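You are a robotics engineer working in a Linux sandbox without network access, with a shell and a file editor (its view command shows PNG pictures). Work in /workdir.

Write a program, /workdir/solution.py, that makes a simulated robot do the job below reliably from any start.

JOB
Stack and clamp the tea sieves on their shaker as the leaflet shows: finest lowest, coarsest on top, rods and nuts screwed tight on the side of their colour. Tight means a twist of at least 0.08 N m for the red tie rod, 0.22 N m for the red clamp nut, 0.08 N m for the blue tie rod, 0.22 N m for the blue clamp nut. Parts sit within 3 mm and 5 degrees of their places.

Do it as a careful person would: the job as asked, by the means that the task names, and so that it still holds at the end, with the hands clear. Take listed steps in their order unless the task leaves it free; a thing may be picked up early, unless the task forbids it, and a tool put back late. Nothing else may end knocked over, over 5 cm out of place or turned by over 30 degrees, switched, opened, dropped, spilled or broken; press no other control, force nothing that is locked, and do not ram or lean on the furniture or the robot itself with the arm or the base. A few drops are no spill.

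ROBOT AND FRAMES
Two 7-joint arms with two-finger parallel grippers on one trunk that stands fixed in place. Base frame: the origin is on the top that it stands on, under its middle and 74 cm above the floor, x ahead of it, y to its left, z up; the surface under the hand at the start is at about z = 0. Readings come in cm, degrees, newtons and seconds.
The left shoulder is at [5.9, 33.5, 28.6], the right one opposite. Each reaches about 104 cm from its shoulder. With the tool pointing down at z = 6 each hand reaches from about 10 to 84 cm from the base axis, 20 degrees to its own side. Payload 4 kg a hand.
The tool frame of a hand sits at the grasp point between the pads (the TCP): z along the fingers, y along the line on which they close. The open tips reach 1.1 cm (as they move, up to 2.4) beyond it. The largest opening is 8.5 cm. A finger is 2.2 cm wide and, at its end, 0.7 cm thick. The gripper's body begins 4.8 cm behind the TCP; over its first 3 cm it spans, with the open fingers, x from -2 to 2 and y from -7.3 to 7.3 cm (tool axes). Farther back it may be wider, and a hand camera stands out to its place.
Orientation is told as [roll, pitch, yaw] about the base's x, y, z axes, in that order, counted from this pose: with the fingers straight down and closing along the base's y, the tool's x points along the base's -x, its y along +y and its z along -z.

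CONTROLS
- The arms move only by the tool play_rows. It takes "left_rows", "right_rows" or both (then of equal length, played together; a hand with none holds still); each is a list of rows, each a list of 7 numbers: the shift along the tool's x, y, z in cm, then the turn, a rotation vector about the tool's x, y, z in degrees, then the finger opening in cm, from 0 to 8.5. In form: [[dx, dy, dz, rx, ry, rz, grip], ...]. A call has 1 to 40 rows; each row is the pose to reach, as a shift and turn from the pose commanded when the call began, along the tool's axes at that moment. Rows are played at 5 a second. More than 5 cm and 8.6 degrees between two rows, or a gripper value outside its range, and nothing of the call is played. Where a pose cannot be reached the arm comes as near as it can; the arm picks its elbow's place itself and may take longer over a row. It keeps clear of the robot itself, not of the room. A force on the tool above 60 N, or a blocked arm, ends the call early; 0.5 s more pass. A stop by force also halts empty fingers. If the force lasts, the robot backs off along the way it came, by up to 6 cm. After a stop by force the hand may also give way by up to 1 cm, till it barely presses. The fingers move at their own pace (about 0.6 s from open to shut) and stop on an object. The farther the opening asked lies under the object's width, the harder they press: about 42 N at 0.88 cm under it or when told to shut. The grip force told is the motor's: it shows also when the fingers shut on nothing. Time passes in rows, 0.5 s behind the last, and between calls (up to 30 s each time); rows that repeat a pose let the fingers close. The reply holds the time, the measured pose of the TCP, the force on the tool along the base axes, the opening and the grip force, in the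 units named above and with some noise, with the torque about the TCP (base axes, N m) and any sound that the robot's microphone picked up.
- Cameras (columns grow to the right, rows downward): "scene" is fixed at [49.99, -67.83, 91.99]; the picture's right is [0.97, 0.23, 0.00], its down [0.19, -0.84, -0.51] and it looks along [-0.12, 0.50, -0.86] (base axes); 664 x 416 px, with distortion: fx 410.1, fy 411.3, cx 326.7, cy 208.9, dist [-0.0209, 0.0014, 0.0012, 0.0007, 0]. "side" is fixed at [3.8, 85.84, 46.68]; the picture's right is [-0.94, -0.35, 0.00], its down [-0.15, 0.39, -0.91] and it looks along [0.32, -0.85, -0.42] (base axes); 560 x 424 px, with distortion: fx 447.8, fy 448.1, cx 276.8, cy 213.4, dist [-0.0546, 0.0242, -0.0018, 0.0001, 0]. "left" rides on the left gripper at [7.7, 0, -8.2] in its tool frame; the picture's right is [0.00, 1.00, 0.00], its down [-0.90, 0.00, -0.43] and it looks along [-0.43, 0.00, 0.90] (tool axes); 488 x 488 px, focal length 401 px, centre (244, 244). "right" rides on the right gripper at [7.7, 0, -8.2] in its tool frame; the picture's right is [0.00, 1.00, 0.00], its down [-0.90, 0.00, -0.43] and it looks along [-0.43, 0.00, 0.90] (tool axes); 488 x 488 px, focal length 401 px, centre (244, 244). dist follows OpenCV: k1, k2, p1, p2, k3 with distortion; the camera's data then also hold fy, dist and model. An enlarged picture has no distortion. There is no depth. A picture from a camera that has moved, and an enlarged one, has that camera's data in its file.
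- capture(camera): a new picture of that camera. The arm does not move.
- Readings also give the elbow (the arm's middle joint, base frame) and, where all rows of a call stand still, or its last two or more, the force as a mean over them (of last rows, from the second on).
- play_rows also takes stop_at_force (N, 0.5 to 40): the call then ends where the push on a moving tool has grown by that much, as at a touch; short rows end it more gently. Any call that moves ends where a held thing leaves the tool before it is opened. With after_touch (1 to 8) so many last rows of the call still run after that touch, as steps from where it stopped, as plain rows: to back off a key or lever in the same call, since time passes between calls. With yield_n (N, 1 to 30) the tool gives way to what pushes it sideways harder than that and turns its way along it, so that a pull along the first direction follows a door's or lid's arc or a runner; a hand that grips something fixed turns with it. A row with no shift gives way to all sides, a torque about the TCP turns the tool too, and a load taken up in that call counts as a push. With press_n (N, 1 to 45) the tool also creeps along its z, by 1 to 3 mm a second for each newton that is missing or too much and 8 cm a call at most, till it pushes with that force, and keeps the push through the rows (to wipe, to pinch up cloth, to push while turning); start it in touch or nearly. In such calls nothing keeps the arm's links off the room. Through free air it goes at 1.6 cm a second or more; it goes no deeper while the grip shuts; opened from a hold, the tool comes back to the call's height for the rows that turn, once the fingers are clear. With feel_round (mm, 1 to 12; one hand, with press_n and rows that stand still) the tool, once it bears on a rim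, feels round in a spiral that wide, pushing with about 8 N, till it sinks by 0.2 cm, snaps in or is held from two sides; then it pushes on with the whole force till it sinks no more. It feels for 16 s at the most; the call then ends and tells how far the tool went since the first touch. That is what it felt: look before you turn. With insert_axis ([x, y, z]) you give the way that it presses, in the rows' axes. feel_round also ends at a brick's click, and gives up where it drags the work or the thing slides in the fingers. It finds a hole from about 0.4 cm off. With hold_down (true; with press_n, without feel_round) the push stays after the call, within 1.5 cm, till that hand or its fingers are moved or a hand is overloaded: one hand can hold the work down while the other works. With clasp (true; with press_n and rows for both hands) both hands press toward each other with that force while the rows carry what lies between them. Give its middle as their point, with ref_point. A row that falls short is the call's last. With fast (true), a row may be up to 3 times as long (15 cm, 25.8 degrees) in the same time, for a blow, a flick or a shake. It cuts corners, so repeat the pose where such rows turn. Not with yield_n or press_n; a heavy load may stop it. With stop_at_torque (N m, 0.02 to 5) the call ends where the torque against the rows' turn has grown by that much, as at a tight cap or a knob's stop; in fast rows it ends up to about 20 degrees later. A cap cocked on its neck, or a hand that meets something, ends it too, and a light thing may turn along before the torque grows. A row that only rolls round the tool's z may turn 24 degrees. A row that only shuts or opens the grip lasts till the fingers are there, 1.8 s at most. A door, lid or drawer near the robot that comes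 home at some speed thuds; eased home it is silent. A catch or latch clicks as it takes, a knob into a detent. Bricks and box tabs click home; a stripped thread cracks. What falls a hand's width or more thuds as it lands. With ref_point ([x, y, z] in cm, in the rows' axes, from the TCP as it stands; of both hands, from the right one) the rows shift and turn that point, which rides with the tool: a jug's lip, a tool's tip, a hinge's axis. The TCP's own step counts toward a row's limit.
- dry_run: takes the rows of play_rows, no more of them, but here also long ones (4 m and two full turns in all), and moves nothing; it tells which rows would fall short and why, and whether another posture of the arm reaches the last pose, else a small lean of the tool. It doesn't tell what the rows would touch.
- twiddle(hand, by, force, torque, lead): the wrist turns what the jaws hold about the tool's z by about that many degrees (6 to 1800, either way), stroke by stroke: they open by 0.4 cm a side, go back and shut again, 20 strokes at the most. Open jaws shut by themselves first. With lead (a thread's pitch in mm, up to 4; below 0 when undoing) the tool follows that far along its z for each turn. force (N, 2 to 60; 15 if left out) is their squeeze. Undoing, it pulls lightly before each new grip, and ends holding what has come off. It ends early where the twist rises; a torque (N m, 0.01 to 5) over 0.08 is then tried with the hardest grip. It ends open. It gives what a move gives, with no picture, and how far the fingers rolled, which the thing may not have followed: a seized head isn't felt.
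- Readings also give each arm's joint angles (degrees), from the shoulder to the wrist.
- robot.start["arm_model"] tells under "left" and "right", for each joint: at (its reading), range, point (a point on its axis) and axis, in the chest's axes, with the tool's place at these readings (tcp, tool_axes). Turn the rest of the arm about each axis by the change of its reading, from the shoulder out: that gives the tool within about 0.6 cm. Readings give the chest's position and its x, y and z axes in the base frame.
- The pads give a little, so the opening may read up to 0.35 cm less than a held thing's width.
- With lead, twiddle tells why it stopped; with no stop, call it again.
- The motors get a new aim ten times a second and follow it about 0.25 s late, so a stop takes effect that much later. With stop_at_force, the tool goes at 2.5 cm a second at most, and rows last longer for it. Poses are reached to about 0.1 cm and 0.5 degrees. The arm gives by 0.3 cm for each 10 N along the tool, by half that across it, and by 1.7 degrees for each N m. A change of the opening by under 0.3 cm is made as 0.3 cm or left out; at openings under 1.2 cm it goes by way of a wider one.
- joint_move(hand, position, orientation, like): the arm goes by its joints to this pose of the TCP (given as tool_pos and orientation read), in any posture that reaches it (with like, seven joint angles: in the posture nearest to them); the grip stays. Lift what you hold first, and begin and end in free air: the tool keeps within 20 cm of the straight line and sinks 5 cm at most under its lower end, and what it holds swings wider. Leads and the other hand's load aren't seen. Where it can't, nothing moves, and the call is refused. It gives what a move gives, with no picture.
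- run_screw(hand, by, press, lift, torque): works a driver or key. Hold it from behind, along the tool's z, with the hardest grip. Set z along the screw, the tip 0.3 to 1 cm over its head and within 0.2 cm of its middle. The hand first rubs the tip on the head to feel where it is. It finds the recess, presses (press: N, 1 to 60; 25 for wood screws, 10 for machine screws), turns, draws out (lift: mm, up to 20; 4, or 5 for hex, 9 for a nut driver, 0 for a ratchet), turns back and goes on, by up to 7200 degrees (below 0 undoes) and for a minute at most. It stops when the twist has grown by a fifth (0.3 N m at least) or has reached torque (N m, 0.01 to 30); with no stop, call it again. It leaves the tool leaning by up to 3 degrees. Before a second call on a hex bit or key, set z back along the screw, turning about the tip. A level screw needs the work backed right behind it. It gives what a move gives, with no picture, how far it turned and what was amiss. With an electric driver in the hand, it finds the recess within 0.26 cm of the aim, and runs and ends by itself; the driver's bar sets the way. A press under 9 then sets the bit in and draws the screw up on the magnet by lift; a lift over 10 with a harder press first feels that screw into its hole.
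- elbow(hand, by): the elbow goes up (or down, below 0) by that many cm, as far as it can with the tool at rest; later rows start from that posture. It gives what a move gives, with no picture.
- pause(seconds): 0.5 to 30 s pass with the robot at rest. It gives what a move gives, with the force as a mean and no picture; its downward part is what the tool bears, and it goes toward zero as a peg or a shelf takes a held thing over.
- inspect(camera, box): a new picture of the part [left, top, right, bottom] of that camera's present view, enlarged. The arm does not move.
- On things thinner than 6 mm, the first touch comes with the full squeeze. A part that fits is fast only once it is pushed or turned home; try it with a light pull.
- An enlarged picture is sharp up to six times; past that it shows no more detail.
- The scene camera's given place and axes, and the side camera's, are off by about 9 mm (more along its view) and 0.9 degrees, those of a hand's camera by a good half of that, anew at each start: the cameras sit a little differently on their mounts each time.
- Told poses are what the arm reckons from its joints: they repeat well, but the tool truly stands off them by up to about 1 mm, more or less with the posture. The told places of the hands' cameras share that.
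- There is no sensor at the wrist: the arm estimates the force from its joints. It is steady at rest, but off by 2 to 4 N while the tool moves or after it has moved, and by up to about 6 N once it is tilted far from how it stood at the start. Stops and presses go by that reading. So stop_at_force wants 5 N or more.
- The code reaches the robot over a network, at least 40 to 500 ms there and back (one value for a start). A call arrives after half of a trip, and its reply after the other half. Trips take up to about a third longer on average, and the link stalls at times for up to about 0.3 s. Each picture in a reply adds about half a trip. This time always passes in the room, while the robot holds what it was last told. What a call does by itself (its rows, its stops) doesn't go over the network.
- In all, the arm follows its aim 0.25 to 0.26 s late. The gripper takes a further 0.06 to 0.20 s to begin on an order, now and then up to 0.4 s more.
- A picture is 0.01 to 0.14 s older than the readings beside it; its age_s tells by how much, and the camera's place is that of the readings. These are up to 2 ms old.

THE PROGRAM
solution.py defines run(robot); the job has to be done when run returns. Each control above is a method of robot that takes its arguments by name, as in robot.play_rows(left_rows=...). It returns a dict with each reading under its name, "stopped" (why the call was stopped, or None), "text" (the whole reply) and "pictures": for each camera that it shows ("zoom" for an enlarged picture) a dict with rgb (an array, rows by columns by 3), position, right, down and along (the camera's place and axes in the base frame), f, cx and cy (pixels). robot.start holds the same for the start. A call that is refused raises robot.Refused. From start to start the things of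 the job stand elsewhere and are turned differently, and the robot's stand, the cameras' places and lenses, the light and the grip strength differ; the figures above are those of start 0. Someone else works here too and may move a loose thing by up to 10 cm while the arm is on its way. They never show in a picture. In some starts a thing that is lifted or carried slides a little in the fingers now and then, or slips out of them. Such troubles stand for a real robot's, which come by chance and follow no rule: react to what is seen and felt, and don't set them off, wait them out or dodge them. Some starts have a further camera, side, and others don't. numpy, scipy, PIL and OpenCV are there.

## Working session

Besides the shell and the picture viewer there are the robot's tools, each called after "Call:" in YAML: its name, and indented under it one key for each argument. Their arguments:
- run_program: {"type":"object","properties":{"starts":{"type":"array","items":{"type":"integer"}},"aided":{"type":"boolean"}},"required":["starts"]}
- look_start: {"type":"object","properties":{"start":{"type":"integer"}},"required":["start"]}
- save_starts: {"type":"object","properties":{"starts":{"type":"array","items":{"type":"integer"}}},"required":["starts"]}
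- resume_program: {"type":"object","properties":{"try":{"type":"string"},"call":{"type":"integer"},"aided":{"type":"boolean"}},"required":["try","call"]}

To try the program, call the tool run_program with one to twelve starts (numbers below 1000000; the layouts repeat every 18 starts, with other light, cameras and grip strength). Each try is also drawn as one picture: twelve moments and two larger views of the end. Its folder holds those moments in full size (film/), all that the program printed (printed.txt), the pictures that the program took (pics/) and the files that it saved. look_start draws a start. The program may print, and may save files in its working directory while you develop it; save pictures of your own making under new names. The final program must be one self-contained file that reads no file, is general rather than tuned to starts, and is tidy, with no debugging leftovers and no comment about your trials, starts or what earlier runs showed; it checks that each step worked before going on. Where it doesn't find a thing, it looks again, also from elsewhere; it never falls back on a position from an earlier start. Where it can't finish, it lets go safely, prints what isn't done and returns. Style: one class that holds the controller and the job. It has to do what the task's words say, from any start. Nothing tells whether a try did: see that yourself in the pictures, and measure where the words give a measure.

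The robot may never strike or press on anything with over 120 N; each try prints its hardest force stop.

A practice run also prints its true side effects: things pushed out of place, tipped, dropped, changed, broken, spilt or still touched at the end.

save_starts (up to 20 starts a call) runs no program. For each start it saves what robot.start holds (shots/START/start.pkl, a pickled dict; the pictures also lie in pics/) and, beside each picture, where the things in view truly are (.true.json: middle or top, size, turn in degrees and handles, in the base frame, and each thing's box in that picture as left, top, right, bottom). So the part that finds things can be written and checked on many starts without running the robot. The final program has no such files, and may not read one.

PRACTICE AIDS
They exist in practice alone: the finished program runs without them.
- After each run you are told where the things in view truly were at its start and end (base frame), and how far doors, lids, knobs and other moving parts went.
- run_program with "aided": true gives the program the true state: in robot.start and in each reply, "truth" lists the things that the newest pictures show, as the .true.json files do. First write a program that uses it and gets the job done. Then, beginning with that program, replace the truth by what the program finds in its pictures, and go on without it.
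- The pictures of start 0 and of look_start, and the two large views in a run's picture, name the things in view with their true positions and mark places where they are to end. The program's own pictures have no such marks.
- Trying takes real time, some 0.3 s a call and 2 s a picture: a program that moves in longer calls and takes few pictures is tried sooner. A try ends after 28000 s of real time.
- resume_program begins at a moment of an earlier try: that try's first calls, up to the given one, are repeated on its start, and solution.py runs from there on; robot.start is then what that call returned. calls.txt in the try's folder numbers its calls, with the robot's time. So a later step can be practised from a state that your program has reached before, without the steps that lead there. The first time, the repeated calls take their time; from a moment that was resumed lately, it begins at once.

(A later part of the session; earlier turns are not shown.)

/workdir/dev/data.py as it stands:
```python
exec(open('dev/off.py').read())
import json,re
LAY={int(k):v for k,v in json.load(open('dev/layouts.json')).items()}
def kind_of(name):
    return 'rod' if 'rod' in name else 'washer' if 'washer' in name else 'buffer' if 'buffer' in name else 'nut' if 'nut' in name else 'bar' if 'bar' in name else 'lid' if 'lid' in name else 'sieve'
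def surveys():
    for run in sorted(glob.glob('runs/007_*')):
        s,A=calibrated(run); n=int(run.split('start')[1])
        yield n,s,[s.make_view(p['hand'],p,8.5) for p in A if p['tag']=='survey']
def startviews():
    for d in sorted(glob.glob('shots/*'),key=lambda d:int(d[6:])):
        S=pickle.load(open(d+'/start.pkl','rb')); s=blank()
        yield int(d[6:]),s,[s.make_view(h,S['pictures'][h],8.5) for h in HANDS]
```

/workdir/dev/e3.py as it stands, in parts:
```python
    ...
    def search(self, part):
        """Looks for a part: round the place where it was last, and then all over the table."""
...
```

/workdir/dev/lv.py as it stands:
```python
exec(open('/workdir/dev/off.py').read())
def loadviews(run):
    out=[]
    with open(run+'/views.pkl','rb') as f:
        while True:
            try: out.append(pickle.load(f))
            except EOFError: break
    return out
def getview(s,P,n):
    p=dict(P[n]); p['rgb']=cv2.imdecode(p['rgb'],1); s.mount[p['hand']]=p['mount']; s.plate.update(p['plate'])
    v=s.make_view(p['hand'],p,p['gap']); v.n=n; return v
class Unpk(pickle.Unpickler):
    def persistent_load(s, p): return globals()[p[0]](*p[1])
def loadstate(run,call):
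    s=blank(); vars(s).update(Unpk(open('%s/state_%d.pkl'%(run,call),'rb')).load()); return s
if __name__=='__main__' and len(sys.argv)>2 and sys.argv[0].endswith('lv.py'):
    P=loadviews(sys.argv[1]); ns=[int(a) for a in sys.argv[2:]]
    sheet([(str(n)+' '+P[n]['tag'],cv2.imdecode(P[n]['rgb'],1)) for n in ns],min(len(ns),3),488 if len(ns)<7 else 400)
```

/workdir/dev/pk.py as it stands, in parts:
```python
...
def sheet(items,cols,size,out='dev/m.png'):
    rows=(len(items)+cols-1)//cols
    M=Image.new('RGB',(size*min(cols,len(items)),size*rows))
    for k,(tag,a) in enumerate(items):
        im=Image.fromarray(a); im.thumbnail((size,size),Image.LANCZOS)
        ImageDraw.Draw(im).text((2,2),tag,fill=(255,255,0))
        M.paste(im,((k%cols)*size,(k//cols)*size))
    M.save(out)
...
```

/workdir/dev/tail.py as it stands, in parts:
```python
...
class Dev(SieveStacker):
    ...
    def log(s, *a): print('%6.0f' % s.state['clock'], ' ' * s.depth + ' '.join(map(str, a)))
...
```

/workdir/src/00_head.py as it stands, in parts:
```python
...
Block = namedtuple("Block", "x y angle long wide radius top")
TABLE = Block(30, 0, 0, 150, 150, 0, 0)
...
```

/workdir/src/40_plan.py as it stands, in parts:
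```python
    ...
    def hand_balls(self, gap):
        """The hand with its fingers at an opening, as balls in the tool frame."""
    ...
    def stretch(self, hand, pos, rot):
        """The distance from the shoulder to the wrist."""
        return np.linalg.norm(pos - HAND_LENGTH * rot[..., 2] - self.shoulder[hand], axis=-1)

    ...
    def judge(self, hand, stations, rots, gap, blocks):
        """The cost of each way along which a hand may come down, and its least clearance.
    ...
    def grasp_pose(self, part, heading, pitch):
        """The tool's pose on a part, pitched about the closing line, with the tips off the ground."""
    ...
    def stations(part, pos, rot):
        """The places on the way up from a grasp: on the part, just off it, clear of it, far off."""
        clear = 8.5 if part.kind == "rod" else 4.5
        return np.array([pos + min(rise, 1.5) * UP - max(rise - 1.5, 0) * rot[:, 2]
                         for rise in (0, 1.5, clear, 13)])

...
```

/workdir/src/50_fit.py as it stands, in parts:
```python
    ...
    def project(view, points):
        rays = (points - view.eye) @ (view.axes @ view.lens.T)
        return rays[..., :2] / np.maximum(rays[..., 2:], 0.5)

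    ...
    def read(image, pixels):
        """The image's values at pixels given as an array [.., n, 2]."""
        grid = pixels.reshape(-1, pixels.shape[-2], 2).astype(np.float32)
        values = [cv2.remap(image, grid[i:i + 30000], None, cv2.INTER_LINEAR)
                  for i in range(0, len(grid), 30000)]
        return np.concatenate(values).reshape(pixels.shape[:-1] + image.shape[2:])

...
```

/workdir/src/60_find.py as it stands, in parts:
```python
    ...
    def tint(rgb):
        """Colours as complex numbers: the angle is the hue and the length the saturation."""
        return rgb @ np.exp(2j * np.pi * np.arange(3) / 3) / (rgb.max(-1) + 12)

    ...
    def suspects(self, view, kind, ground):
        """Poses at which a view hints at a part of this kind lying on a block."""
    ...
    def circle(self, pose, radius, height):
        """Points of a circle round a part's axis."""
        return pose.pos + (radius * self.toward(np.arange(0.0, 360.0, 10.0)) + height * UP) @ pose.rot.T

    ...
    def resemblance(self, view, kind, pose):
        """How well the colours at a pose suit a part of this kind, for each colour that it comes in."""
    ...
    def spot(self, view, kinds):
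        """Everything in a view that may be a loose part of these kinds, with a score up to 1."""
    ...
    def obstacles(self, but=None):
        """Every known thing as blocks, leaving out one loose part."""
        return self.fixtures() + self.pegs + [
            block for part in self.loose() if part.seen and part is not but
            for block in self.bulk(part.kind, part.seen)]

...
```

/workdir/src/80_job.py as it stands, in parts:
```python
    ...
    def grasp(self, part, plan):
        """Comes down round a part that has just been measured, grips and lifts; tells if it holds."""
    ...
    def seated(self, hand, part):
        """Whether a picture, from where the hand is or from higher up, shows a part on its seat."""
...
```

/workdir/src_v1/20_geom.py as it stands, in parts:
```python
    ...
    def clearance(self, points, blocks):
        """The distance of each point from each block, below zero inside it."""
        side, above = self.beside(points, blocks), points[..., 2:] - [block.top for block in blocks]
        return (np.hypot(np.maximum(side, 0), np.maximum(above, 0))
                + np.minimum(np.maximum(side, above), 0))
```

```bash
cd /workdir && cat > dev/sum.py <<'E'
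import sys,glob,re
for d in sorted(glob.glob('/workdir/runs/%s_start*'%sys.argv[1]),key=lambda d:int(d.split('start')[1])):
    L=open(d+'/log.txt').read().split('\n'); print('##',d.split('/')[-1], [l for l in L if l.startswith(('The sie','Not done','Stopped'))], L[-2].strip())
    tw=[]; last=None; n=0
    for l in L:
        if ' twiddle ' in l and '*' in l:
            tw.append(l.split()[4][0]+re.search(r"rolled': (-?\d+)",l).group(1)+('T' if 'torque asked' in l else 'S'+re.search(r'about ([0-9.]+)',l).group(1) if 'too hard' in l else '?' if re.search(r'q7 \S+ \w',l) else ''))
        if ' screw ' in l: tw.append('|')
        if '=====' in l:
            name=l.split('=====')[1].split('call')[0].strip()
            if name==last: print('   again:',name,l.split()[0],'call',l.split()[-1])
            last=name
        if re.search(r'Setback|RAISED|Traceback|set_aside|search|seated.*False|put_on -> False|grasp.*-> False|press_n|sank|thud|crack| ! ',l) and 'plan_grasp' not in l: print('   ',last,':',l.strip()[:170])
    print('   ',' '.join(tw))
E
python3 dev/sum.py 020
```

```text
## 020_start1 ['The sieves are stacked and clamped.'] 2199 end; calls 867 pictures 171
    red tie rod : 180 grasp red tie rod <hand=right heading=45.00 pitch=0 rot=h45 t0.2 cost=0.24 gap=1.99> RAISED the red tie rod has left the fingers
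    red tie rod : Setback: the red tie rod has left the fingers
   again: red tie rod 180 call 82
    red tie rod : 187 search red tie rod -> None
    buffer of the blue rod : 1248 put_on -> False
   again: buffer of the blue rod 1248 call 508
    buffer of the blue rod : 1261 set_aside -> None
    nut of the red rod : 1430 put_on -> False
   again: nut of the red rod 1430 call 638
    nut of the red rod : 1443 set_aside -> None
    nut of the blue rod : 1687 ! 710 left hand out of reach, approached as far as the arm can: row 5 (row 5: the arm would meet the robot's body; short by 1.7 cm and 0.0 degrees) [77.5, 55.6, -5.3
    nut of the blue rod : Setback: the left hand did not get to its place (out of reach)
   again: nut of the blue rod 1687 call 710
    nut of the blue rod : 1695 ! 717 left hand out of reach, approached as far as the arm can: row 4 (row 4: the arm would meet the robot's body; short by 0.5 cm and 0.0 degrees) [77.1, 55.3, -6.3
    nut of the blue rod : Setback: the left hand did not get to its place (out of reach)
   again: nut of the blue rod 1695 call 717
    nut of the blue rod : 1703 ! 724 left hand out of reach, approached as far as the arm can: row 4 (row 4: the arm would meet the robot's body; short by 1.4 cm and 0.0 degrees) [77.3, 54.3, -5.7
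    nut of the blue rod : Setback: the left hand did not get to its place (out of reach)
   again: nut of the blue rod 1703 call 724
    nut of the blue rod : 1711 ! 731 left hand out of reach, approached as far as the arm can: row 5 (row 5: the arm would meet the robot's body; short by 1.6 cm and 0.0 degrees) [77.8, 55.6, -4.7
    nut of the blue rod : Setback: the left hand did not get to its place (out of reach)
   again: nut of the blue rod 1711 call 731
    nut of the blue rod : 1719 ! 738 left hand out of reach, approached as far as the arm can: row 4 (row 4: the arm would meet the robot's body; short by 0.5 cm and 0.0 degrees) [77.4, 55.1, -5.5
    nut of the blue rod : Setback: the left hand did not get to its place (out of reach)
   again: nut of the blue rod 1719 call 738
    nut of the blue rod : 1727 ! 745 left hand out of reach, approached as far as the arm can: row 4 (row 4: the arm would meet the robot's body; short by 1.5 cm and 0.0 degrees) [77.7, 54.6, -4.9
    nut of the blue rod : Setback: the left hand did not get to its place (out of reach)
   again: nut of the blue rod 1727 call 745
    nut of the blue rod : 1734 ! 752 left hand out of reach, approached as far as the arm can: row 4 (row 4: the arm would meet the robot's body; short by 0.7 cm and 0.0 degrees) [77.1, 55.0, -6.1
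    nut of the blue rod : Setback: the left hand did not get to its place (out of reach)
   again: nut of the blue rod 1734 call 752
    nut of the blue rod : 1745 ! 763 left hand out of reach, approached as far as the arm can: row 1 (row 1: the arm would meet the robot's body; short by 0.4 cm and 0.0 degrees) [77.5, 56.7, -5.2
    nut of the blue rod : 1747 grasp nut of the blue rod <hand=left heading=54.00 pitch=-4 rot=h54 t4.0 cost=3.90 gap=0.42> -> False
    nut of the blue rod : 1749 ! 765 left hand out of reach, approached as far as the arm can: row 3 (row 3: the arm would meet the other arm; short by 0.1 cm and 9.0 degrees) [77.0, 51.3, -5.7, 5
    nut of the blue rod : 1775 ! 769 left hand out of reach, approached as far as the arm can: row 19 (row 19: the arm would meet the other arm; short by 0.3 cm and 0.0 degrees) [75.7, 58.8, -12.6
    nut of the blue rod : 1779 ! 774 left hand out of reach, approached as far as the arm can: row 2 (row 2: the arm would meet the other arm; short by 0.4 cm and 0.0 degrees) [75.6, 58.7, -12.6, 
    l880 l880 l371T l36T l244T l47T l2T | l950 l890 l322T l16T | l870 l880 l150 | l940 l900 l90 | l140 | l140 | l140 | l140 | l128T l11T | l42T l0T | l2T l2T | l2T l1T |
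## 020_start2 ['The sieves are stacked and clamped.'] 1979 end; calls 723 pictures 141
    blue sieve : 747 put_on -> False
   again: blue sieve 747 call 228
    blue sieve : 758 set_aside -> None
    l950 l900 l286T l2T | r940 r900 r312T r2T | l880 l940 l90 | r940 r890 r90 | l140 | r140 | l140 | r140 | l87T l11T | r22T r2T | l1T l18T | r2T r2T |
## 020_start7 ['Stopped: the nut of the blue rod cannot be made out', 'Not done: nut of the red rod (not tight), nut of the blue rod'] 1852 end; calls 757 pictures 170
    purple sieve : 740 put_on -> False
   again: purple sieve 740 call 193
    purple sieve : 757 set_aside -> None
    blue sieve : 832 put_on -> False
   again: blue sieve 832 call 250
    blue sieve : 846 set_aside -> None
    yellow sieve : 984 put_on -> False
   again: yellow sieve 984 call 341
    yellow sieve : 998 set_aside -> None
    nut of the blue rod : 1694 search nut of the blue rod -> None
    nut of the blue rod : 1712 search nut of the blue rod -> None
    nut of the blue rod : 1730 search nut of the blue rod -> None
    nut of the blue rod : 1747 search nut of the blue rod -> None
    nut of the blue rod : 1764 search nut of the blue rod -> None
    nut of the blue rod : 1782 search nut of the blue rod -> None
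    nut of the blue rod : 1800 search nut of the blue rod -> None
    nut of the blue rod : 1818 search nut of the blue rod -> None
    nut of the blue rod : 1835 search nut of the blue rod -> None
    nut of the blue rod : Traceback (most recent call last):
    l870 l880 l405T l2T | l960 l890 l296T l2T | l870 l870 l160 |
## 020_start8 ['The sieves are stacked and clamped.'] 2160 end; calls 770 pictures 152
    orange sieve : 967 put_on RAISED the orange sieve has left the fingers
    orange sieve : Setback: the orange sieve has left the fingers
   again: orange sieve 967 call 327
    orange sieve : 977 search orange sieve -> None
    lid : 1111 put_on RAISED the lid has left the fingers
    lid : Setback: the lid has left the fingers
   again: lid 1111 call 409
    lid : 1118 search lid -> None
    buffer of the red rod : 1246 put_on -> False
   again: buffer of the red rod 1246 call 486
    buffer of the red rod : 1264 set_aside -> None
    r870 r880 r405T r1T | r870 r870 r395T r2T | r870 r870 r160 | r880 r880 r140 | r140 | r140 | r140 | r140 | r127T r1T | r28T r23T | r1T r1T | r2T r23T |
## 020_start10 ['The sieves are stacked and clamped.'] 2046 end; calls 772 pictures 150
    red tie rod : 181 put_on RAISED the red tie rod has left the fingers
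    red tie rod : Setback: the red tie rod has left the fingers
   again: red tie rod 181 call 82
    red tie rod : 203 search red tie rod -> None
    red tie rod : 254 seated right red tie rod -> False
   again: red tie rod 254 call 127
    red tie rod : 273 search red tie rod -> None
    l880 l950 l322T l2T | l950 l890 l297T l2T | l880 l870 l150 | l940 l900 l90 | l140 | l140 | l140 | l140 | l87T l2T | l27T l2T | l2T l2T | l2T l2T |
## 020_start12 ['The sieves are stacked and clamped.'] 2197 end; calls 775 pictures 149
    red sieve : 1053 put_on -> False
   again: red sieve 1053 call 367
    red sieve : 1066 set_aside -> None
    r880 r880 r379T r2T | r880 r880 r379T r2T | r870 r880 r150 | r870 r870 r160 | r140 | r140 | r140 | r140 | r140 | r61T r23T | r2T r2T | r21T r21T | r2T r1T | r22T r8T |
## 020_start15 ['The sieves are stacked and clamped.'] 2030 end; calls 763 pictures 151
    red sieve : 951 grasp red sieve <hand=right heading=81.00 pitch=0 rot=h81 t0.0 cost=1.91 gap=1.35> RAISED the red sieve has left the fingers
    red sieve : Setback: the red sieve has left the fingers
   again: red sieve 951 call 354
    red sieve : 958 search red sieve -> None
    buffer of the blue rod : 1230 grasp buffer of the blue rod <hand=right heading=333.00 pitch=0 rot=h-27 t0.0 cost=0.86 gap=0.42> RAISED the buffer of the blue rod has left the fingers
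    buffer of the blue rod : Setback: the buffer of the blue rod has left the fingers
   again: buffer of the blue rod 1230 call 514
    buffer of the blue rod : 1241 search buffer of the blue rod -> None
    r880 r880 r379T r2T | r880 r880 r394T r2T | r880 r880 r140 | r870 r870 r160 | r140 | r140 | r140 | r140 | r114T r2T | r32T r2T | r1T r2T | r2T r2T |
## 020_start16 ['Stopped: the nut of the blue rod cannot be made out', 'Not done: nut of the red rod (not tight), nut of the blue rod'] 1877 end; calls 716 pictures 158
    yellow sieve : 945 put_on -> False
   again: yellow sieve 945 call 300
    yellow sieve : 959 set_aside -> None
    nut of the blue rod : 1692 search nut of the blue rod -> None
    nut of the blue rod : 1710 search nut of the blue rod -> None
    nut of the blue rod : 1728 search nut of the blue rod -> None
    nut of the blue rod : 1747 search nut of the blue rod -> None
    nut of the blue rod : 1765 search nut of the blue rod -> None
    nut of the blue rod : 1783 search nut of the blue rod -> None
    nut of the blue rod : 1820 search nut of the blue rod -> None
    nut of the blue rod : 1839 search nut of the blue rod -> None
    nut of the blue rod : 1857 search nut of the blue rod -> None
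    nut of the blue rod : Traceback (most recent call last):
    l950 l900 l312T l2T | r940 r900 r312T r2T | l950 l890 l90 |
## 020_start17 ['Stopped: the nut of the blue rod cannot be made out', 'Not done: nut of the red rod (not tight), nut of the blue rod'] 1658 end; calls 705 pictures 153
    nut of the blue rod : 1516 search nut of the blue rod -> None
    nut of the blue rod : 1532 search nut of the blue rod -> None
    nut of the blue rod : 1548 search nut of the blue rod -> None
    nut of the blue rod : 1563 search nut of the blue rod -> None
    nut of the blue rod : 1579 search nut of the blue rod -> None
    nut of the blue rod : 1595 search nut of the blue rod -> None
    nut of the blue rod : 1610 search nut of the blue rod -> None
    nut of the blue rod : 1626 search nut of the blue rod -> None
    nut of the blue rod : 1642 search nut of the blue rod -> None
    nut of the blue rod : Traceback (most recent call last):
    r880 r880 r379T r2T | r880 r880 r379T r2T | r880 r880 r140 |
```

```bash
cd /workdir && for s in 7 16 17; do sed -n '/===== nut of the blue/,$p' runs/020_start$s/log.txt | head -9 | cut -c1-220; done; grep -h "measure view.* nut " runs/020_start{1,2,8,10,12,15}/log.txt | grep -v "(2[0-9]\.[0-9]*)" | awk '{print $NF}' | tr '\n' ' '
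```

```text
  1674 ===== nut of the blue rod call 672
  1674 plan_grasp nut of the blue rod -> <hand=left heading=279.00 pitch=0 rot=h-81 t0.1 cost=0.86 gap=0.53>
  1683 stock [142] nut_of_the_blue_rod:None
  1688 stock [143] nut_of_the_blue_rod:None
  1694 stock [144] nut_of_the_blue_rod:[ 14.5 -11.8  -0. ]0.81
  1694 search nut of the blue rod -> None
  1694 plan_grasp nut of the blue rod -> <hand=left heading=279.00 pitch=0 rot=h-81 t0.1 cost=0.90 gap=0.44>
  1701 stock [145] nut_of_the_blue_rod:None
  1705 stock [146] nut_of_the_blue_rod:None
  1675 ===== nut of the blue rod call 627
  1675 plan_grasp nut of the blue rod -> <hand=left heading=288.00 pitch=0 rot=h-72 t0.1 cost=0.80 gap=0.53>
  1681 stock [130] nut_of_the_blue_rod:None
  1686 stock [131] nut_of_the_blue_rod:None
  1692 stock [132] nut_of_the_blue_rod:[18.4 -2.2 -0. ]0.83
  1692 search nut of the blue rod -> None
  1692 plan_grasp nut of the blue rod -> <hand=left heading=288.00 pitch=0 rot=h-72 t0.0 cost=0.84 gap=0.45>
  1699 stock [133] nut_of_the_blue_rod:None
  1704 stock [134] nut_of_the_blue_rod:None
  1489 ===== nut of the blue rod call 617
  1489 plan_grasp nut of the blue rod -> <hand=left heading=279.00 pitch=0 rot=h-81 t0.2 cost=0.98 gap=0.54>
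  1506 stock [125] nut_of_the_blue_rod:None
  1510 stock [126] nut_of_the_blue_rod:None
  1516 stock [127] nut_of_the_blue_rod:[ 15.3 -18.4  -0. ]0.73
  1516 search nut of the blue rod -> None
  1516 plan_grasp nut of the blue rod -> <hand=left heading=279.00 pitch=0 rot=h-81 t0.0 cost=1.03 gap=0.45>
  1522 stock [128] nut_of_the_blue_rod:None
  1526 stock [129] nut_of_the_blue_rod:None
sh0.78> sh0.78> sh0.68> sh0.65> sh0.67> sh0.67> sh0.68> sh0.67> sh0.69> sh0.68> sh0.68> sh0.67> sh0.68> sh0.72> sh0.76> sh0.60> sh0.61> sh0.70> sh0.73> sh0.70> sh0.71> sh0.65> sh0.67> sh0.65> sh0.63> sh0.69> sh0.71> sh0.67> sh0.65> sh0.73> sh0.71> sh0.71> sh0.71> sh0.68> sh0.73> 
```

```bash
cd /workdir && cat > /tmp/a.py <<'E'
exec(open('dev/lv.py').read())
ims=[]
for r,ns in (('7',(142,143,144)),('16',(130,131)),('17',(125,))):
    P=loadviews('runs/020_start'+r); ims+=[(r+' '+str(n),cv2.imdecode(P[n]['rgb'],1)) for n in ns]
sheet(ims,3,400)
E
python3 /tmp/a.py
```

```text
(no output)
```

View /workdir/dev/m.png

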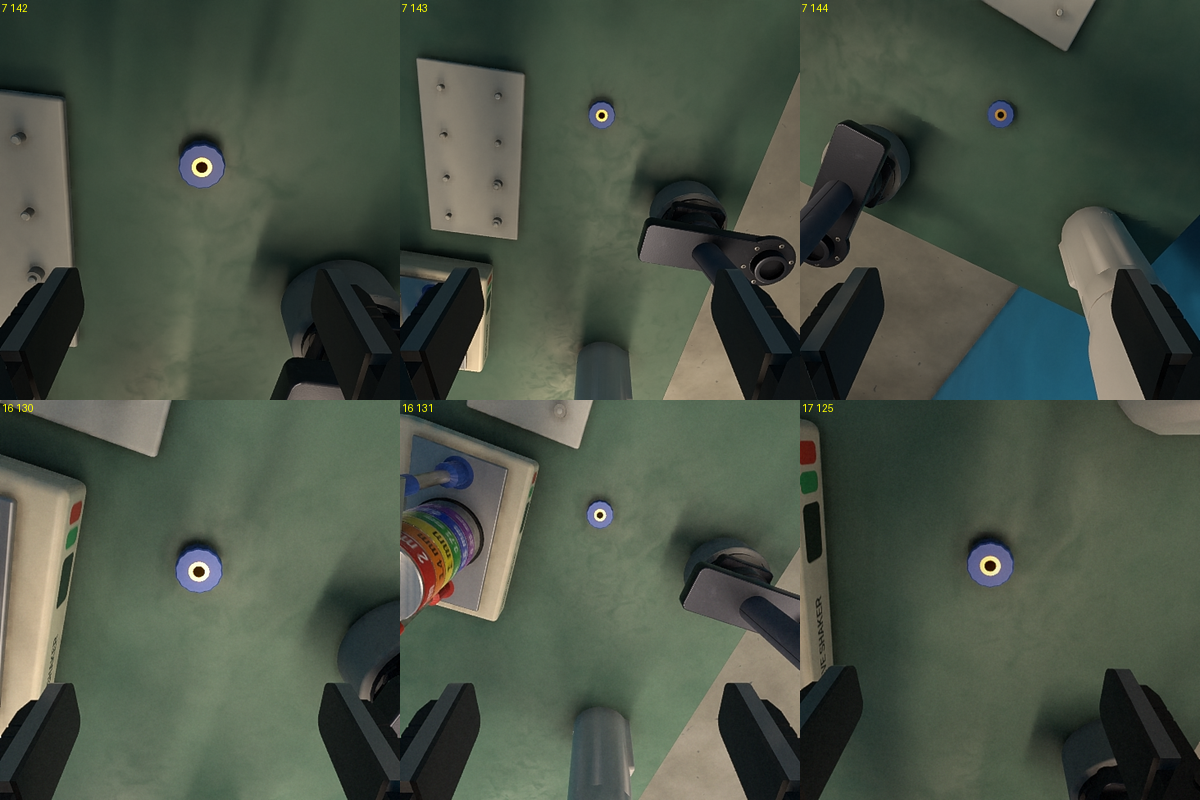

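```bash
cd /workdir && cat > /tmp/a.py <<'E'
exec(open('dev/lv.py').read())
for r,c,ns in (('7',672,(142,143,144)),('16',627,(130,131)),('17',617,(125,))):
    run='runs/020_start'+r; P=loadviews(run); s=loadstate(run,c); seen=s.parts[-1].seen
    for n in ns:
        v=getview(s,P,n); rgb=s.read(v.rgb,s.project(v,s.circle(seen,1.15,1.6))); t=np.median(s.tint(rgb))
        print(r,n,np.median(rgb,0),abs(t).round(2),np.angle(t,deg=True).round(),[p for p,_ in s.suspects(v,'nut',TABLE)],s.resemblance(v,'nut',seen),[(x.colour,x.score) for x in s.spot(v,['nut'])])
E
python3 /tmp/a.py; cat dev/t.py | head -50
```

```text
7 142 [102.84 105.28 143.06] 0.26 -124.0 [] {'red': np.float64(9.201145421260174e-46), 'blue': np.float64(0.32960135810934604)} []
7 143 [ 91.08  98.45 142.91] 0.31 -127.0 [] {'red': np.float64(5.4481107331395005e-48), 'blue': np.float64(0.7337543108423852)} []
7 144 [ 59.    75.4  125.47] 0.44 -134.0 [array([ 14.64, -11.8 ,   0.  ])] {'red': np.float64(3.6093536473238954e-52), 'blue': np.float64(0.9760296482988172)} [('blue', np.float64(0.9746909279377252))]
16 130 [124.44 132.01 184.68] 0.29 -126.0 [] {'red': np.float64(4.1749201110948216e-47), 'blue': np.float64(0.5653205448626465)} []
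16 131 [119.63 126.77 178.87] 0.29 -127.0 [array([39.18, 10.57,  0.  ]), array([36.56, 15.57,  0.  ]), array([35.68, -1.31,  0.  ]), array([36.31,  4.69,  0.  ])] {'red': np.float64(1.767862509327559e-47), 'blue': np.float64(0.621399609890459)} []
17 125 [ 96.87  99.52 143.42] 0.29 -123.0 [] {'red': np.float64(4.970753930293532e-45), 'blue': np.float64(0.5359874730580686)} []
exec(open('dev/data.py').read())
ims=[]
for n,s,V in surveys():
    t=time.time(); print('==',n,s.find_shaker(V),'%.1fs'%(time.time()-t)); t=time.time(); s.learn_table(V); print(np.array(s.board),s.find_board(V).share,'%.1fs'%(time.time()-t))
    o=[]
    for p in s.parts:
        T=[t for t in LAY[n] if kind_of(t['name'])==p.kind and (p.kind not in('sieve','nut','rod') or p.colour in t['name'])]
        e=min([s.apart(t['centre'],p.seen.pos) for t in T]+[99]) if p.seen else -1
        o.append(f"{p.colour[:3]}{p.kind[:3]}:{p.seen.score if p.seen else 0:.2f}"+(f"(!{e:.1f})" if not 0<=e<.3 else ''))
    print(' '.join(o))
    print('  false:',' '.join(f"{t.colour[:3]}{t.kind[:3]}:{t.score:.2f}@{t.pos.round(0)}" for t in s.things if t.score>.15 and not any(t is p.seen for p in s.parts) and not (t.colour in('red','orange') and t.kind=='sieve')))
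    ims.append(np.clip(128+s.rooms*8+40*np.sign(s.rooms),0,255).astype(np.uint8)[::-1,::-1])
cv2.imwrite('dev/m.png',np.vstack([np.hstack(ims[:3]),np.hstack(ims[3:])]))
v=V[7]; b=s.find_board(V); im=overlay(s,v,'board',b); im2=overlay(s,V[5],'board',b)
for pg in s.pegs: cv2.circle(im2,tuple(s.project(V[5],np.array([pg.x,pg.y,1.8])).round().astype(int)),1,(255,0,0),-1)
M=cv2.imread('dev/m.png'); M=np.vstack([M,cv2.resize(np.hstack([im,im2])[...,::-1],(1260,630))]); cv2.imwrite('dev/m.png',M)
```

```bash
cd /workdir && sed -n '/===== nut of the blue/,$p' runs/020_start1/log.txt | grep -v "Setback\|=====" | awk 'NR<9 || (NR>46 && NR<72)' | cut -c1-260; python3 dev/lv.py runs/020_start1 132 133 134
```

```text
  1673 plan_grasp nut of the blue rod -> <hand=left heading=54.00 pitch=-4 rot=h54 t4.1 cost=3.94 gap=0.35>
  1682 stock [143] nut_of_the_blue_rod:[ 15.6 -31.4   0. ]0.74
  1683 measure view#144 nut <[ 15.62 -31.35   0.02] lean[ 0.  -0.1]> (0) 0.80 -> <[ 15.62 -31.37   0.01] lean[-0.  0.] sh0.67>
  1683 plan_grasp nut of the blue rod -> <hand=left heading=54.00 pitch=-4 rot=h54 t4.0 cost=3.90 gap=0.42>
  1687 ! 710 left hand out of reach, approached as far as the arm can: row 5 (row 5: the arm would meet the robot's body; short by 1.7 cm and 0.0 degrees) [77.5, 55.6, -5.3, 58.6, 1.7, 63.2, -135.2] [ 15.88 -31.04   8.8 ]
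  1687 plan_grasp nut of the blue rod -> <hand=left heading=54.00 pitch=-4 rot=h54 t4.0 cost=3.90 gap=0.42>
  1690 stock [145] nut_of_the_blue_rod:[ 15.6 -31.4   0. ]0.75
  1692 measure view#146 nut <[ 15.63 -31.36   0.04] lean[ 0.  -0.1]> (0) 0.80 -> <[ 15.63 -31.39   0.01] lean[-0.  0.] sh0.67>
  1777 measure view#161 nut <[ 15.65 -31.4    0.03] lean[-0.  -0.1]> (0) 0.80 -> <[ 15.63 -31.39   0.02] lean[0. 0.] sh0.72>
  1777 plan_grasp nut of the blue rod -> <hand=left heading=324.00 pitch=-4 rot=h-36 t4.0 cost=4.07 gap=0.42>
  1779 ! 774 left hand out of reach, approached as far as the arm can: row 2 (row 2: the arm would meet the other arm; short by 0.4 cm and 0.0 degrees) [75.6, 58.7, -12.6, 39.6, 8.0, 84.9, -47.3] [ 16.52 -31.56  15.62]
  1782 measure view#162 nut <[ 15.63 -31.39   0.02] lean[0. 0.]> (0) 0.50 -> <[ 15.64 -31.4    0.03] lean[0. 0.] sh0.76>
  1790 grasp nut of the blue rod <hand=left heading=324.00 pitch=-4 rot=h-36 t4.0 cost=4.07 gap=0.42> -> True
  1798 measure_tip left -1 [34.6   7.84 27.93] h-45 t3.8 -> [34.48  7.98 23.31]
  1801 held view#164 True [0.27 0.   2.9 ] [-5.7  0.1] sh0.76 gap 3.25 bias [-0.02 -0.01  0.02]
  1804 held view#165 True [ 0.22 -0.    2.95] [-5.5  0.2] sh0.76 gap 3.25 bias [-0.01 -0.02 -0.  ]
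  1808 line_up [-0.05 -0.01  1.01] -> [-0.04 -0.02 -0.04] tilt 0.2 moves 2
  1810 * 797 play_rows left [34.59  7.84 25.86] F [1.1, -0.2, 2.0] gap 3.25 q7 -1.1 stopped in row 8 (left hand): ASKED; the comm 
  1810 lower (22.8, 6) 0.10 off [ 0.06 -0.1 ] gap 3.25
  1813 put_on -> True
  1814 measure view#166 nut <[34.49  7.94 22.8 ] lean[0. 0.]> (22.80) 0.60 -> <[34.51  7.92 22.82] lean[0. 0.] sh0.76>
  1814 seated left nut of the blue rod -> True
  1884 * 804 twiddle left [34.49  7.94 25.09] F [1.8, 0.4, -1.3] gap 4.97 q7 175.7  {'fingers rolled': 940.0, 'strokes': 6}
  1953 * 806 twiddle left [34.5   8.   24.75] F [-2.0, 0.2, 0.4] gap 4.97 q7 175.6  {'fingers rolled': 900.0, 'strokes': 6}
  1965 * 808 twiddle left [34.5   7.95 24.73] F [1.4, -0.6, -0.6] gap 5.0 q7 111.5  {'fingers rolled': 90.0, 'strokes': 2}
  1970 screw nut of the blue rod 1900.00 -> None
  1984 * 813 twiddle left [34.5  21.98 24.66] F [2.9, -0.4, 2.3] gap 5.08 q7 137.1  {'fingers rolled': 140.0, 'strokes': 2}
  1989 screw nut of the red rod 140 -> None
  2003 * 818 twiddle left [34.48  7.95 24.75] F [1.6, -1.2, 0.8] gap 5.08 q7 121.0  {'fingers rolled': 140.0, 'strokes': 2}
  2008 screw nut of the blue rod 140 -> None
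  2022 * 823 twiddle left [34.53 21.99 24.63] F [2.5, -1.6, 1.3] gap 5.11 q7 137.3  {'fingers rolled': 140.0, 'strokes': 2}
  2027 screw nut of the red rod 140 -> None
  2041 * 828 twiddle left [34.46  7.96 24.65] F [0.6, 0.5, -0.1] gap 5.08 q7 122.0  {'fingers rolled': 140.0, 'strokes': 2}
```

View /workdir/runs/020_start1/film.png

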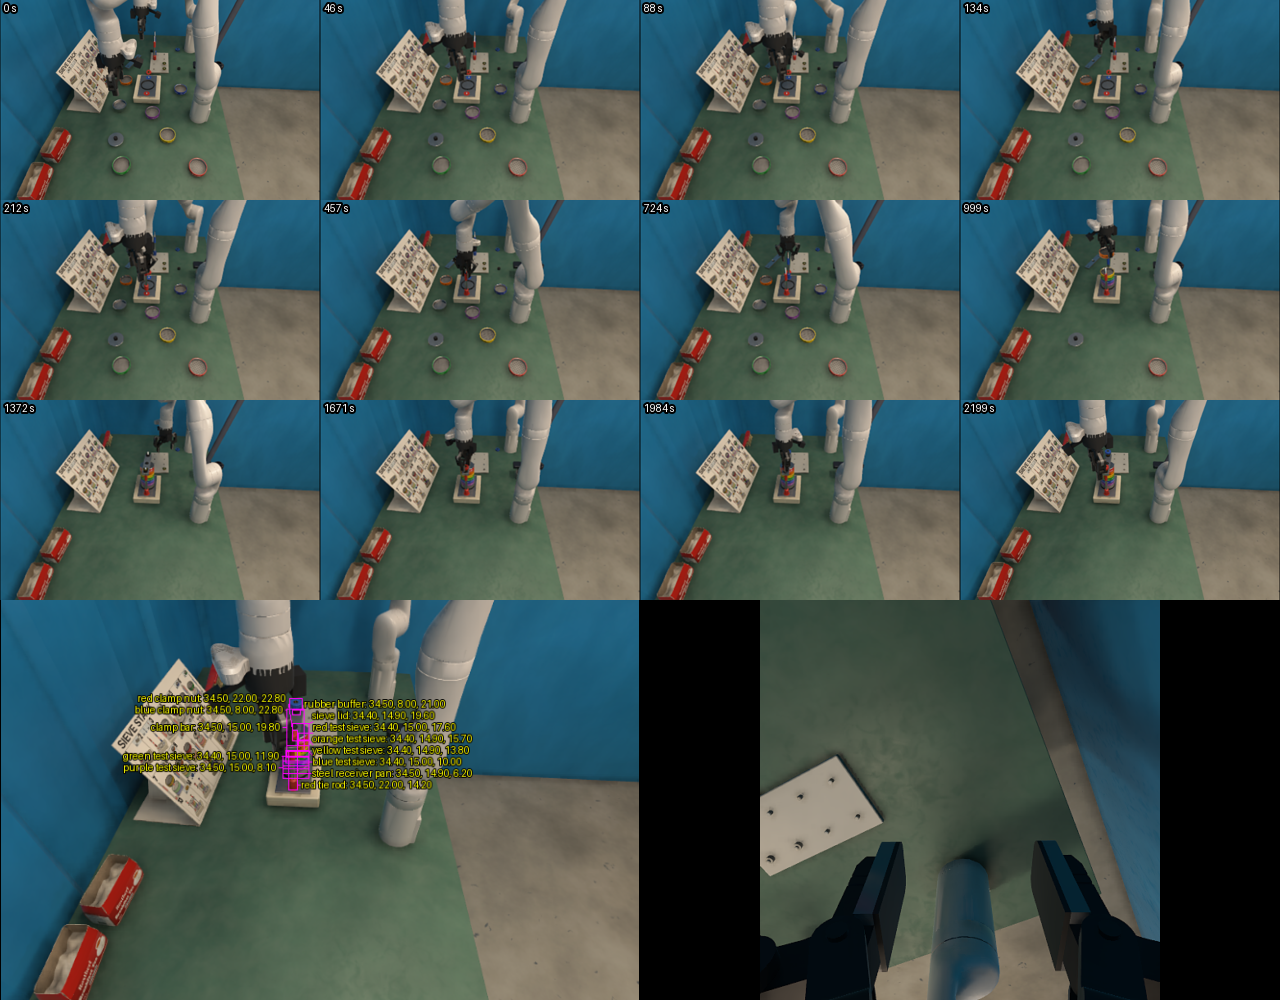

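```bash
cd /workdir && cat > /tmp/a.py <<'E'
exec(open('dev/lv.py').read())
s=loadstate('runs/020_start1',710); p=s.parts[-1]
base=[Block(*s.shoulder['right'][:2],0,0,0,5.2,99)]
for h,pi in ((54,-4),(324,-4),(0,0),(0,-8),(0,-13),(0,-19)):
    pos,rot=s.grasp_pose(p,h,pi); b=s.hand_balls(4.8)
    print(h,pi,[(s.clearance(st+b[:,:3]@rot.T,base)[:,0]-b[:,3]).min().round(2) for st in s.stations(p,pos,rot)], s.judge('left',s.stations(p,pos,rot)[None],rot[None],4.8,s.obstacles(p)), s.stretch('left',s.stations(p,pos,rot),rot))
E
python3 /tmp/a.py; grep -h " ! " runs/0{14,17,20}*/log.txt | grep -v "start1/" | grep -i "meet" | cut -c1-250 | grep -v " -31\.\| -30\." | head; sed -n '/===== nut of the blue/,$p' runs/020_start1/log.txt | grep "^ *17[4-7]" | grep " ! \|plan_" | cut -c1-250
```

```text
54 -4 [np.float64(0.5), np.float64(0.5), np.float64(0.6), np.float64(0.91)] (array([3.5]), array([0.42])) [63.67 63.8  64.02 65.39]
324 -4 [np.float64(0.51), np.float64(0.51), np.float64(0.66), np.float64(0.96)] (array([3.68]), array([0.42])) [66.86 66.99 67.48 69.58]
0 0 [np.float64(-1.55), np.float64(-1.55), np.float64(-1.55), np.float64(-1.55)] (array([22.99]), array([-1.55])) [65.26 65.39 65.75 67.49]
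0 -8 [np.float64(0.05), np.float64(0.05), np.float64(0.46), np.float64(1.62)] (array([6.54]), array([0.05])) [66.06 66.18 66.61 68.53]
0 -13 [np.float64(1.09), np.float64(1.09), np.float64(1.75), np.float64(3.64)] (array([3.71]), array([0.41])) [66.68 66.79 67.28 69.34]
0 -19 [np.float64(2.35), np.float64(2.35), np.float64(3.32), np.float64(6.06)] (array([3.49]), array([0.43])) [67.54 67.63 68.19 70.44]
  1745 ! 763 left hand out of reach, approached as far as the arm can: row 1 (row 1: the arm would meet the robot's body; short by 0.4 cm and 0.0 degrees) [77.5, 56.7, -5.2, 59.2, 1.7, 61.5, -134.9] [ 15.87 -31.14   7.34]
  1747 plan_grasp nut of the blue rod -> <hand=left heading=324.00 pitch=-4 rot=h-36 t4.0 cost=4.06 gap=0.43>
  1749 ! 765 left hand out of reach, approached as far as the arm can: row 3 (row 3: the arm would meet the other arm; short by 0.1 cm and 9.0 degrees) [77.0, 51.3, -5.7, 54.7, 1.6, 71.4, -131.1] [ 16.24 -30.61  15.58]
  1775 ! 769 left hand out of reach, approached as far as the arm can: row 19 (row 19: the arm would meet the other arm; short by 0.3 cm and 0.0 degrees) [75.7, 58.8, -12.6, 39.4, 8.0, 85.1, -47.3] [ 16.5  -31.55  15.64]
  1777 plan_grasp nut of the blue rod -> <hand=left heading=324.00 pitch=-4 rot=h-36 t4.0 cost=4.07 gap=0.42>
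  1779 ! 774 left hand out of reach, approached as far as the arm can: row 2 (row 2: the arm would meet the other arm; short by 0.4 cm and 0.0 degrees) [75.6, 58.7, -12.6, 39.6, 8.0, 84.9, -47.3] [ 16.52 -31.56  15.62]
```

```bash
cd /workdir && cat dev/cases.py | head -30; cat dev/t2.py | head -30; python3 -c "
import json;L=json.load(open('dev/layouts.json'));print(type(L),len(L));print([len(L[k]) for k in L] if isinstance(L,dict) else [len(l) for l in L])"; cat dev/data.py
```

```text
exec(open('dev/off.py').read())
s,A=calibrated('runs/007_start0')
T={'pan':('sieve',[49.3,12.1,0],2.35),'purple':('sieve',[30.6,16.5,0],2.35),'green':('sieve',[46.9,39.2,0],2.35),'lid':('lid',[54.3,25,0],3.75)}
C=[]
for i,p in enumerate(pickle.load(open('runs/009_start0/pics.pkl','rb'))):
    n,w=p['tag'].split()
    if w=='placed': continue
    kind,pos,dz=T[n]; v=s.make_view(p['hand'],p,(8.5 if kind!='lid' else 4) if w!='held' else (7.5 if kind!='lid' else 1.8))
    C.append(Bag(tag=p['tag'],kind=kind,v=v,held=w=='held',pos=v.tool_pos-dz*UP if w=='held' else np.array(pos,float),rot=LEVEL))
P=pickle.load(open('runs/010_start0/pics.pkl','rb'))
def add(i,kind,pos=None,dz=None,rot=LEVEL):
    p=P[i]; v=s.make_view(p['hand'],p,p.get('gap',7.5 if pos is None else 8.5))
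    C.append(Bag(tag=p['tag'],kind=kind,v=v,held=pos is None,pos=v.tool_pos-dz*UP if pos is None else np.array(pos,float),rot=rot))
add(2,'sieve',[12.6,-16.7,0]);add(5,'sieve',[12.1,15.2,0]);add(8,'sieve',[14.6,-.4,0]);add(3,'sieve',dz=2.35);add(6,'sieve',dz=2.35);add(9,'sieve',dz=2.35)
for i in (17,18): add(i,'bar',[54,-35,0],rot=s.turn([0,0,11]))
for i in (23,24): add(i,'buffer',[21.4,-8.8,0])
for i in (29,30): add(i,'buffer',[45.6,-52.6,0])
for i in (25,26,31,32): add(i,'buffer',dz=2.68)
for i in (35,36): add(i,'washer',[27.2,-23.9,1.8])
for i in (41,42): add(i,'washer',[26.5,-29.8,1.8])
for i in (47,48): add(i,'nut',[49.3,-19.5,0])
for i in (49,50,56,57): add(i,'nut',dz=2.58)
if __name__=='__main__' and 0:
  for i,p in enumerate(P): print(i,p['tag'],np.array(p.get('P',0)),p['tool'][0],s.tilt(-p['tool'][1]).round(1),p.get('gap'))
def fitcase(c):
    return s.fit(c.v,c.kind,[(c.pos,c.rot)],.6,(.5,.5,.3,3,3,.01 if c.kind!='bar' else 3) if c.held else (3,3,.1,.3,.3,.01 if c.kind!='bar' else 3))
def ringmap(c,f,R,Z):
    v=c.v; F=s.edge_field(v.rgb,1.0); a=np.arange(0,360,4.); u=s.toward(a); t=s.toward(a+90)
    pts=R[None,:,None,None]*u+Z[:,None,None,None]*UP
    W=f.pos+pts@f.rot.T; px=s.project(v,W); al=s.project(v,W+.01*t@f.rot.T)-px; al/=np.linalg.norm(al,axis=-1,keepdims=True); n=al[...,::-1]*(1,-1)
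exec(open('dev/data.py').read())
A=pickle.load(open('runs/007_start0/pics.pkl','rb')); s=blank()
for p in A:
    if p['tag']=='survey' and p['hand']=='left': print(s.polar(p['hand'],*p['tool']),p['q'])
for n,s,V in surveys():
    s.learn_table(V); o=[]; t=time.time()
    for p in s.parts:
        g=s.plan_grasp(p); pos,rot=s.grasp_pose(p,g.heading,g.pitch); nb=s.neighbour_in_the_way(p,g)
        p.held=Bag(pos=(p.seen.pos-pos)@rot,rot=rot.T@p.seen.rot); p.hand=g.hand; s.load=p
        h=s.seat_heading(s.seat(g.hand,p)); s.load=None
        w=s.polar(g.hand,pos,rot)
        o.append(f"{p.kind[:3]}:{g.hand[0]} r{w[0]:.0f} w{w[3]:.0f} p{g.pitch} g{g.gap:.1f} {'RELAY' if h is None else '%.0f'%s.wrap(h-s.azimuth(g.hand,s.axis(g.hand,p.side)))}{' NB '+nb.name if nb else ''}")
        p.placed=True; p.seen=s.seat(g.hand,p)
    print(n,'%.0fs'%(time.time()-t),' | '.join(o))
<class 'dict'> 18
[16, 16, 16, 16, 16, 16, 16, 16, 16, 16, 16, 16, 16, 16, 16, 16, 16, 16]
exec(open('dev/off.py').read())
import json,re
LAY={int(k):v for k,v in json.load(open('dev/layouts.json')).items()}
def kind_of(name):
    return 'rod' if 'rod' in name else 'washer' if 'washer' in name else 'buffer' if 'buffer' in name else 'nut' if 'nut' in name else 'bar' if 'bar' in name else 'lid' if 'lid' in name else 'sieve'
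def surveys():
    for run in sorted(glob.glob('runs/007_*')):
        s,A=calibrated(run); n=int(run.split('start')[1])
        yield n,s,[s.make_view(p['hand'],p,8.5) for p in A if p['tag']=='survey']
def startviews():
    for d in sorted(glob.glob('shots/*'),key=lambda d:int(d[6:])):
        S=pickle.load(open(d+'/start.pkl','rb')); s=blank()
        yield int(d[6:]),s,[s.make_view(h,S['pictures'][h],8.5) for h in HANDS]
```

```bash
cd /workdir && sed -i "s/if '=====' in l: begin/if ' ===== ' in l: begin/" dev/reg.py && sed -i "s/if x.score>.35 and/if x.score>.6 and/" dev/reg.py && time python3 dev/reg.py 020_start{16,17,2,7,8} 014_start3 014_start5 014_start11 014_start9 014_start14 013_start4 019_start6
```

```text
020_start16 -5:stebar0.35 -5:brawas0.38 -20:stebar0.39
020_start17 -4:blusie0.00 +20:blunut0.70@[ 35 -24   5]
020_start2 +1:stelid1.00@[17  5  0] +7:rednut0.67@[ 36 -27   1]
020_start7 +20:blunut0.79@[35 17  5]
020_start8 -6:orasie0.00 +7:blabuf0.63@[ 40 -49   1] +20:stelid0.62@[ 14 -23   0] +20:blunut0.93@[ 30 -29   5]multiprocessing.pool.RemoteTraceback: 
"""
Traceback (most recent call last):
  File "/workdir/dev/reg.py", line 17, in job
    if p['args'] or 8<=n<20: continue
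       ~^^^^^^^^
KeyError: 'args'
"""

The above exception was the direct cause of the following exception:

Traceback (most recent call last):
  File "/workdir/dev/reg.py", line 34, in <module>
    for r,o,st in mp.Pool(os.cpu_count()).imap(job,runs):
                  ~~~~~~~~~~~~~~~~~~~~~~~~~~~~^^^^^^^^^^
KeyError: 'args'

real	1m56.322s
user	3m44.880s
sys	0m3.497s
```

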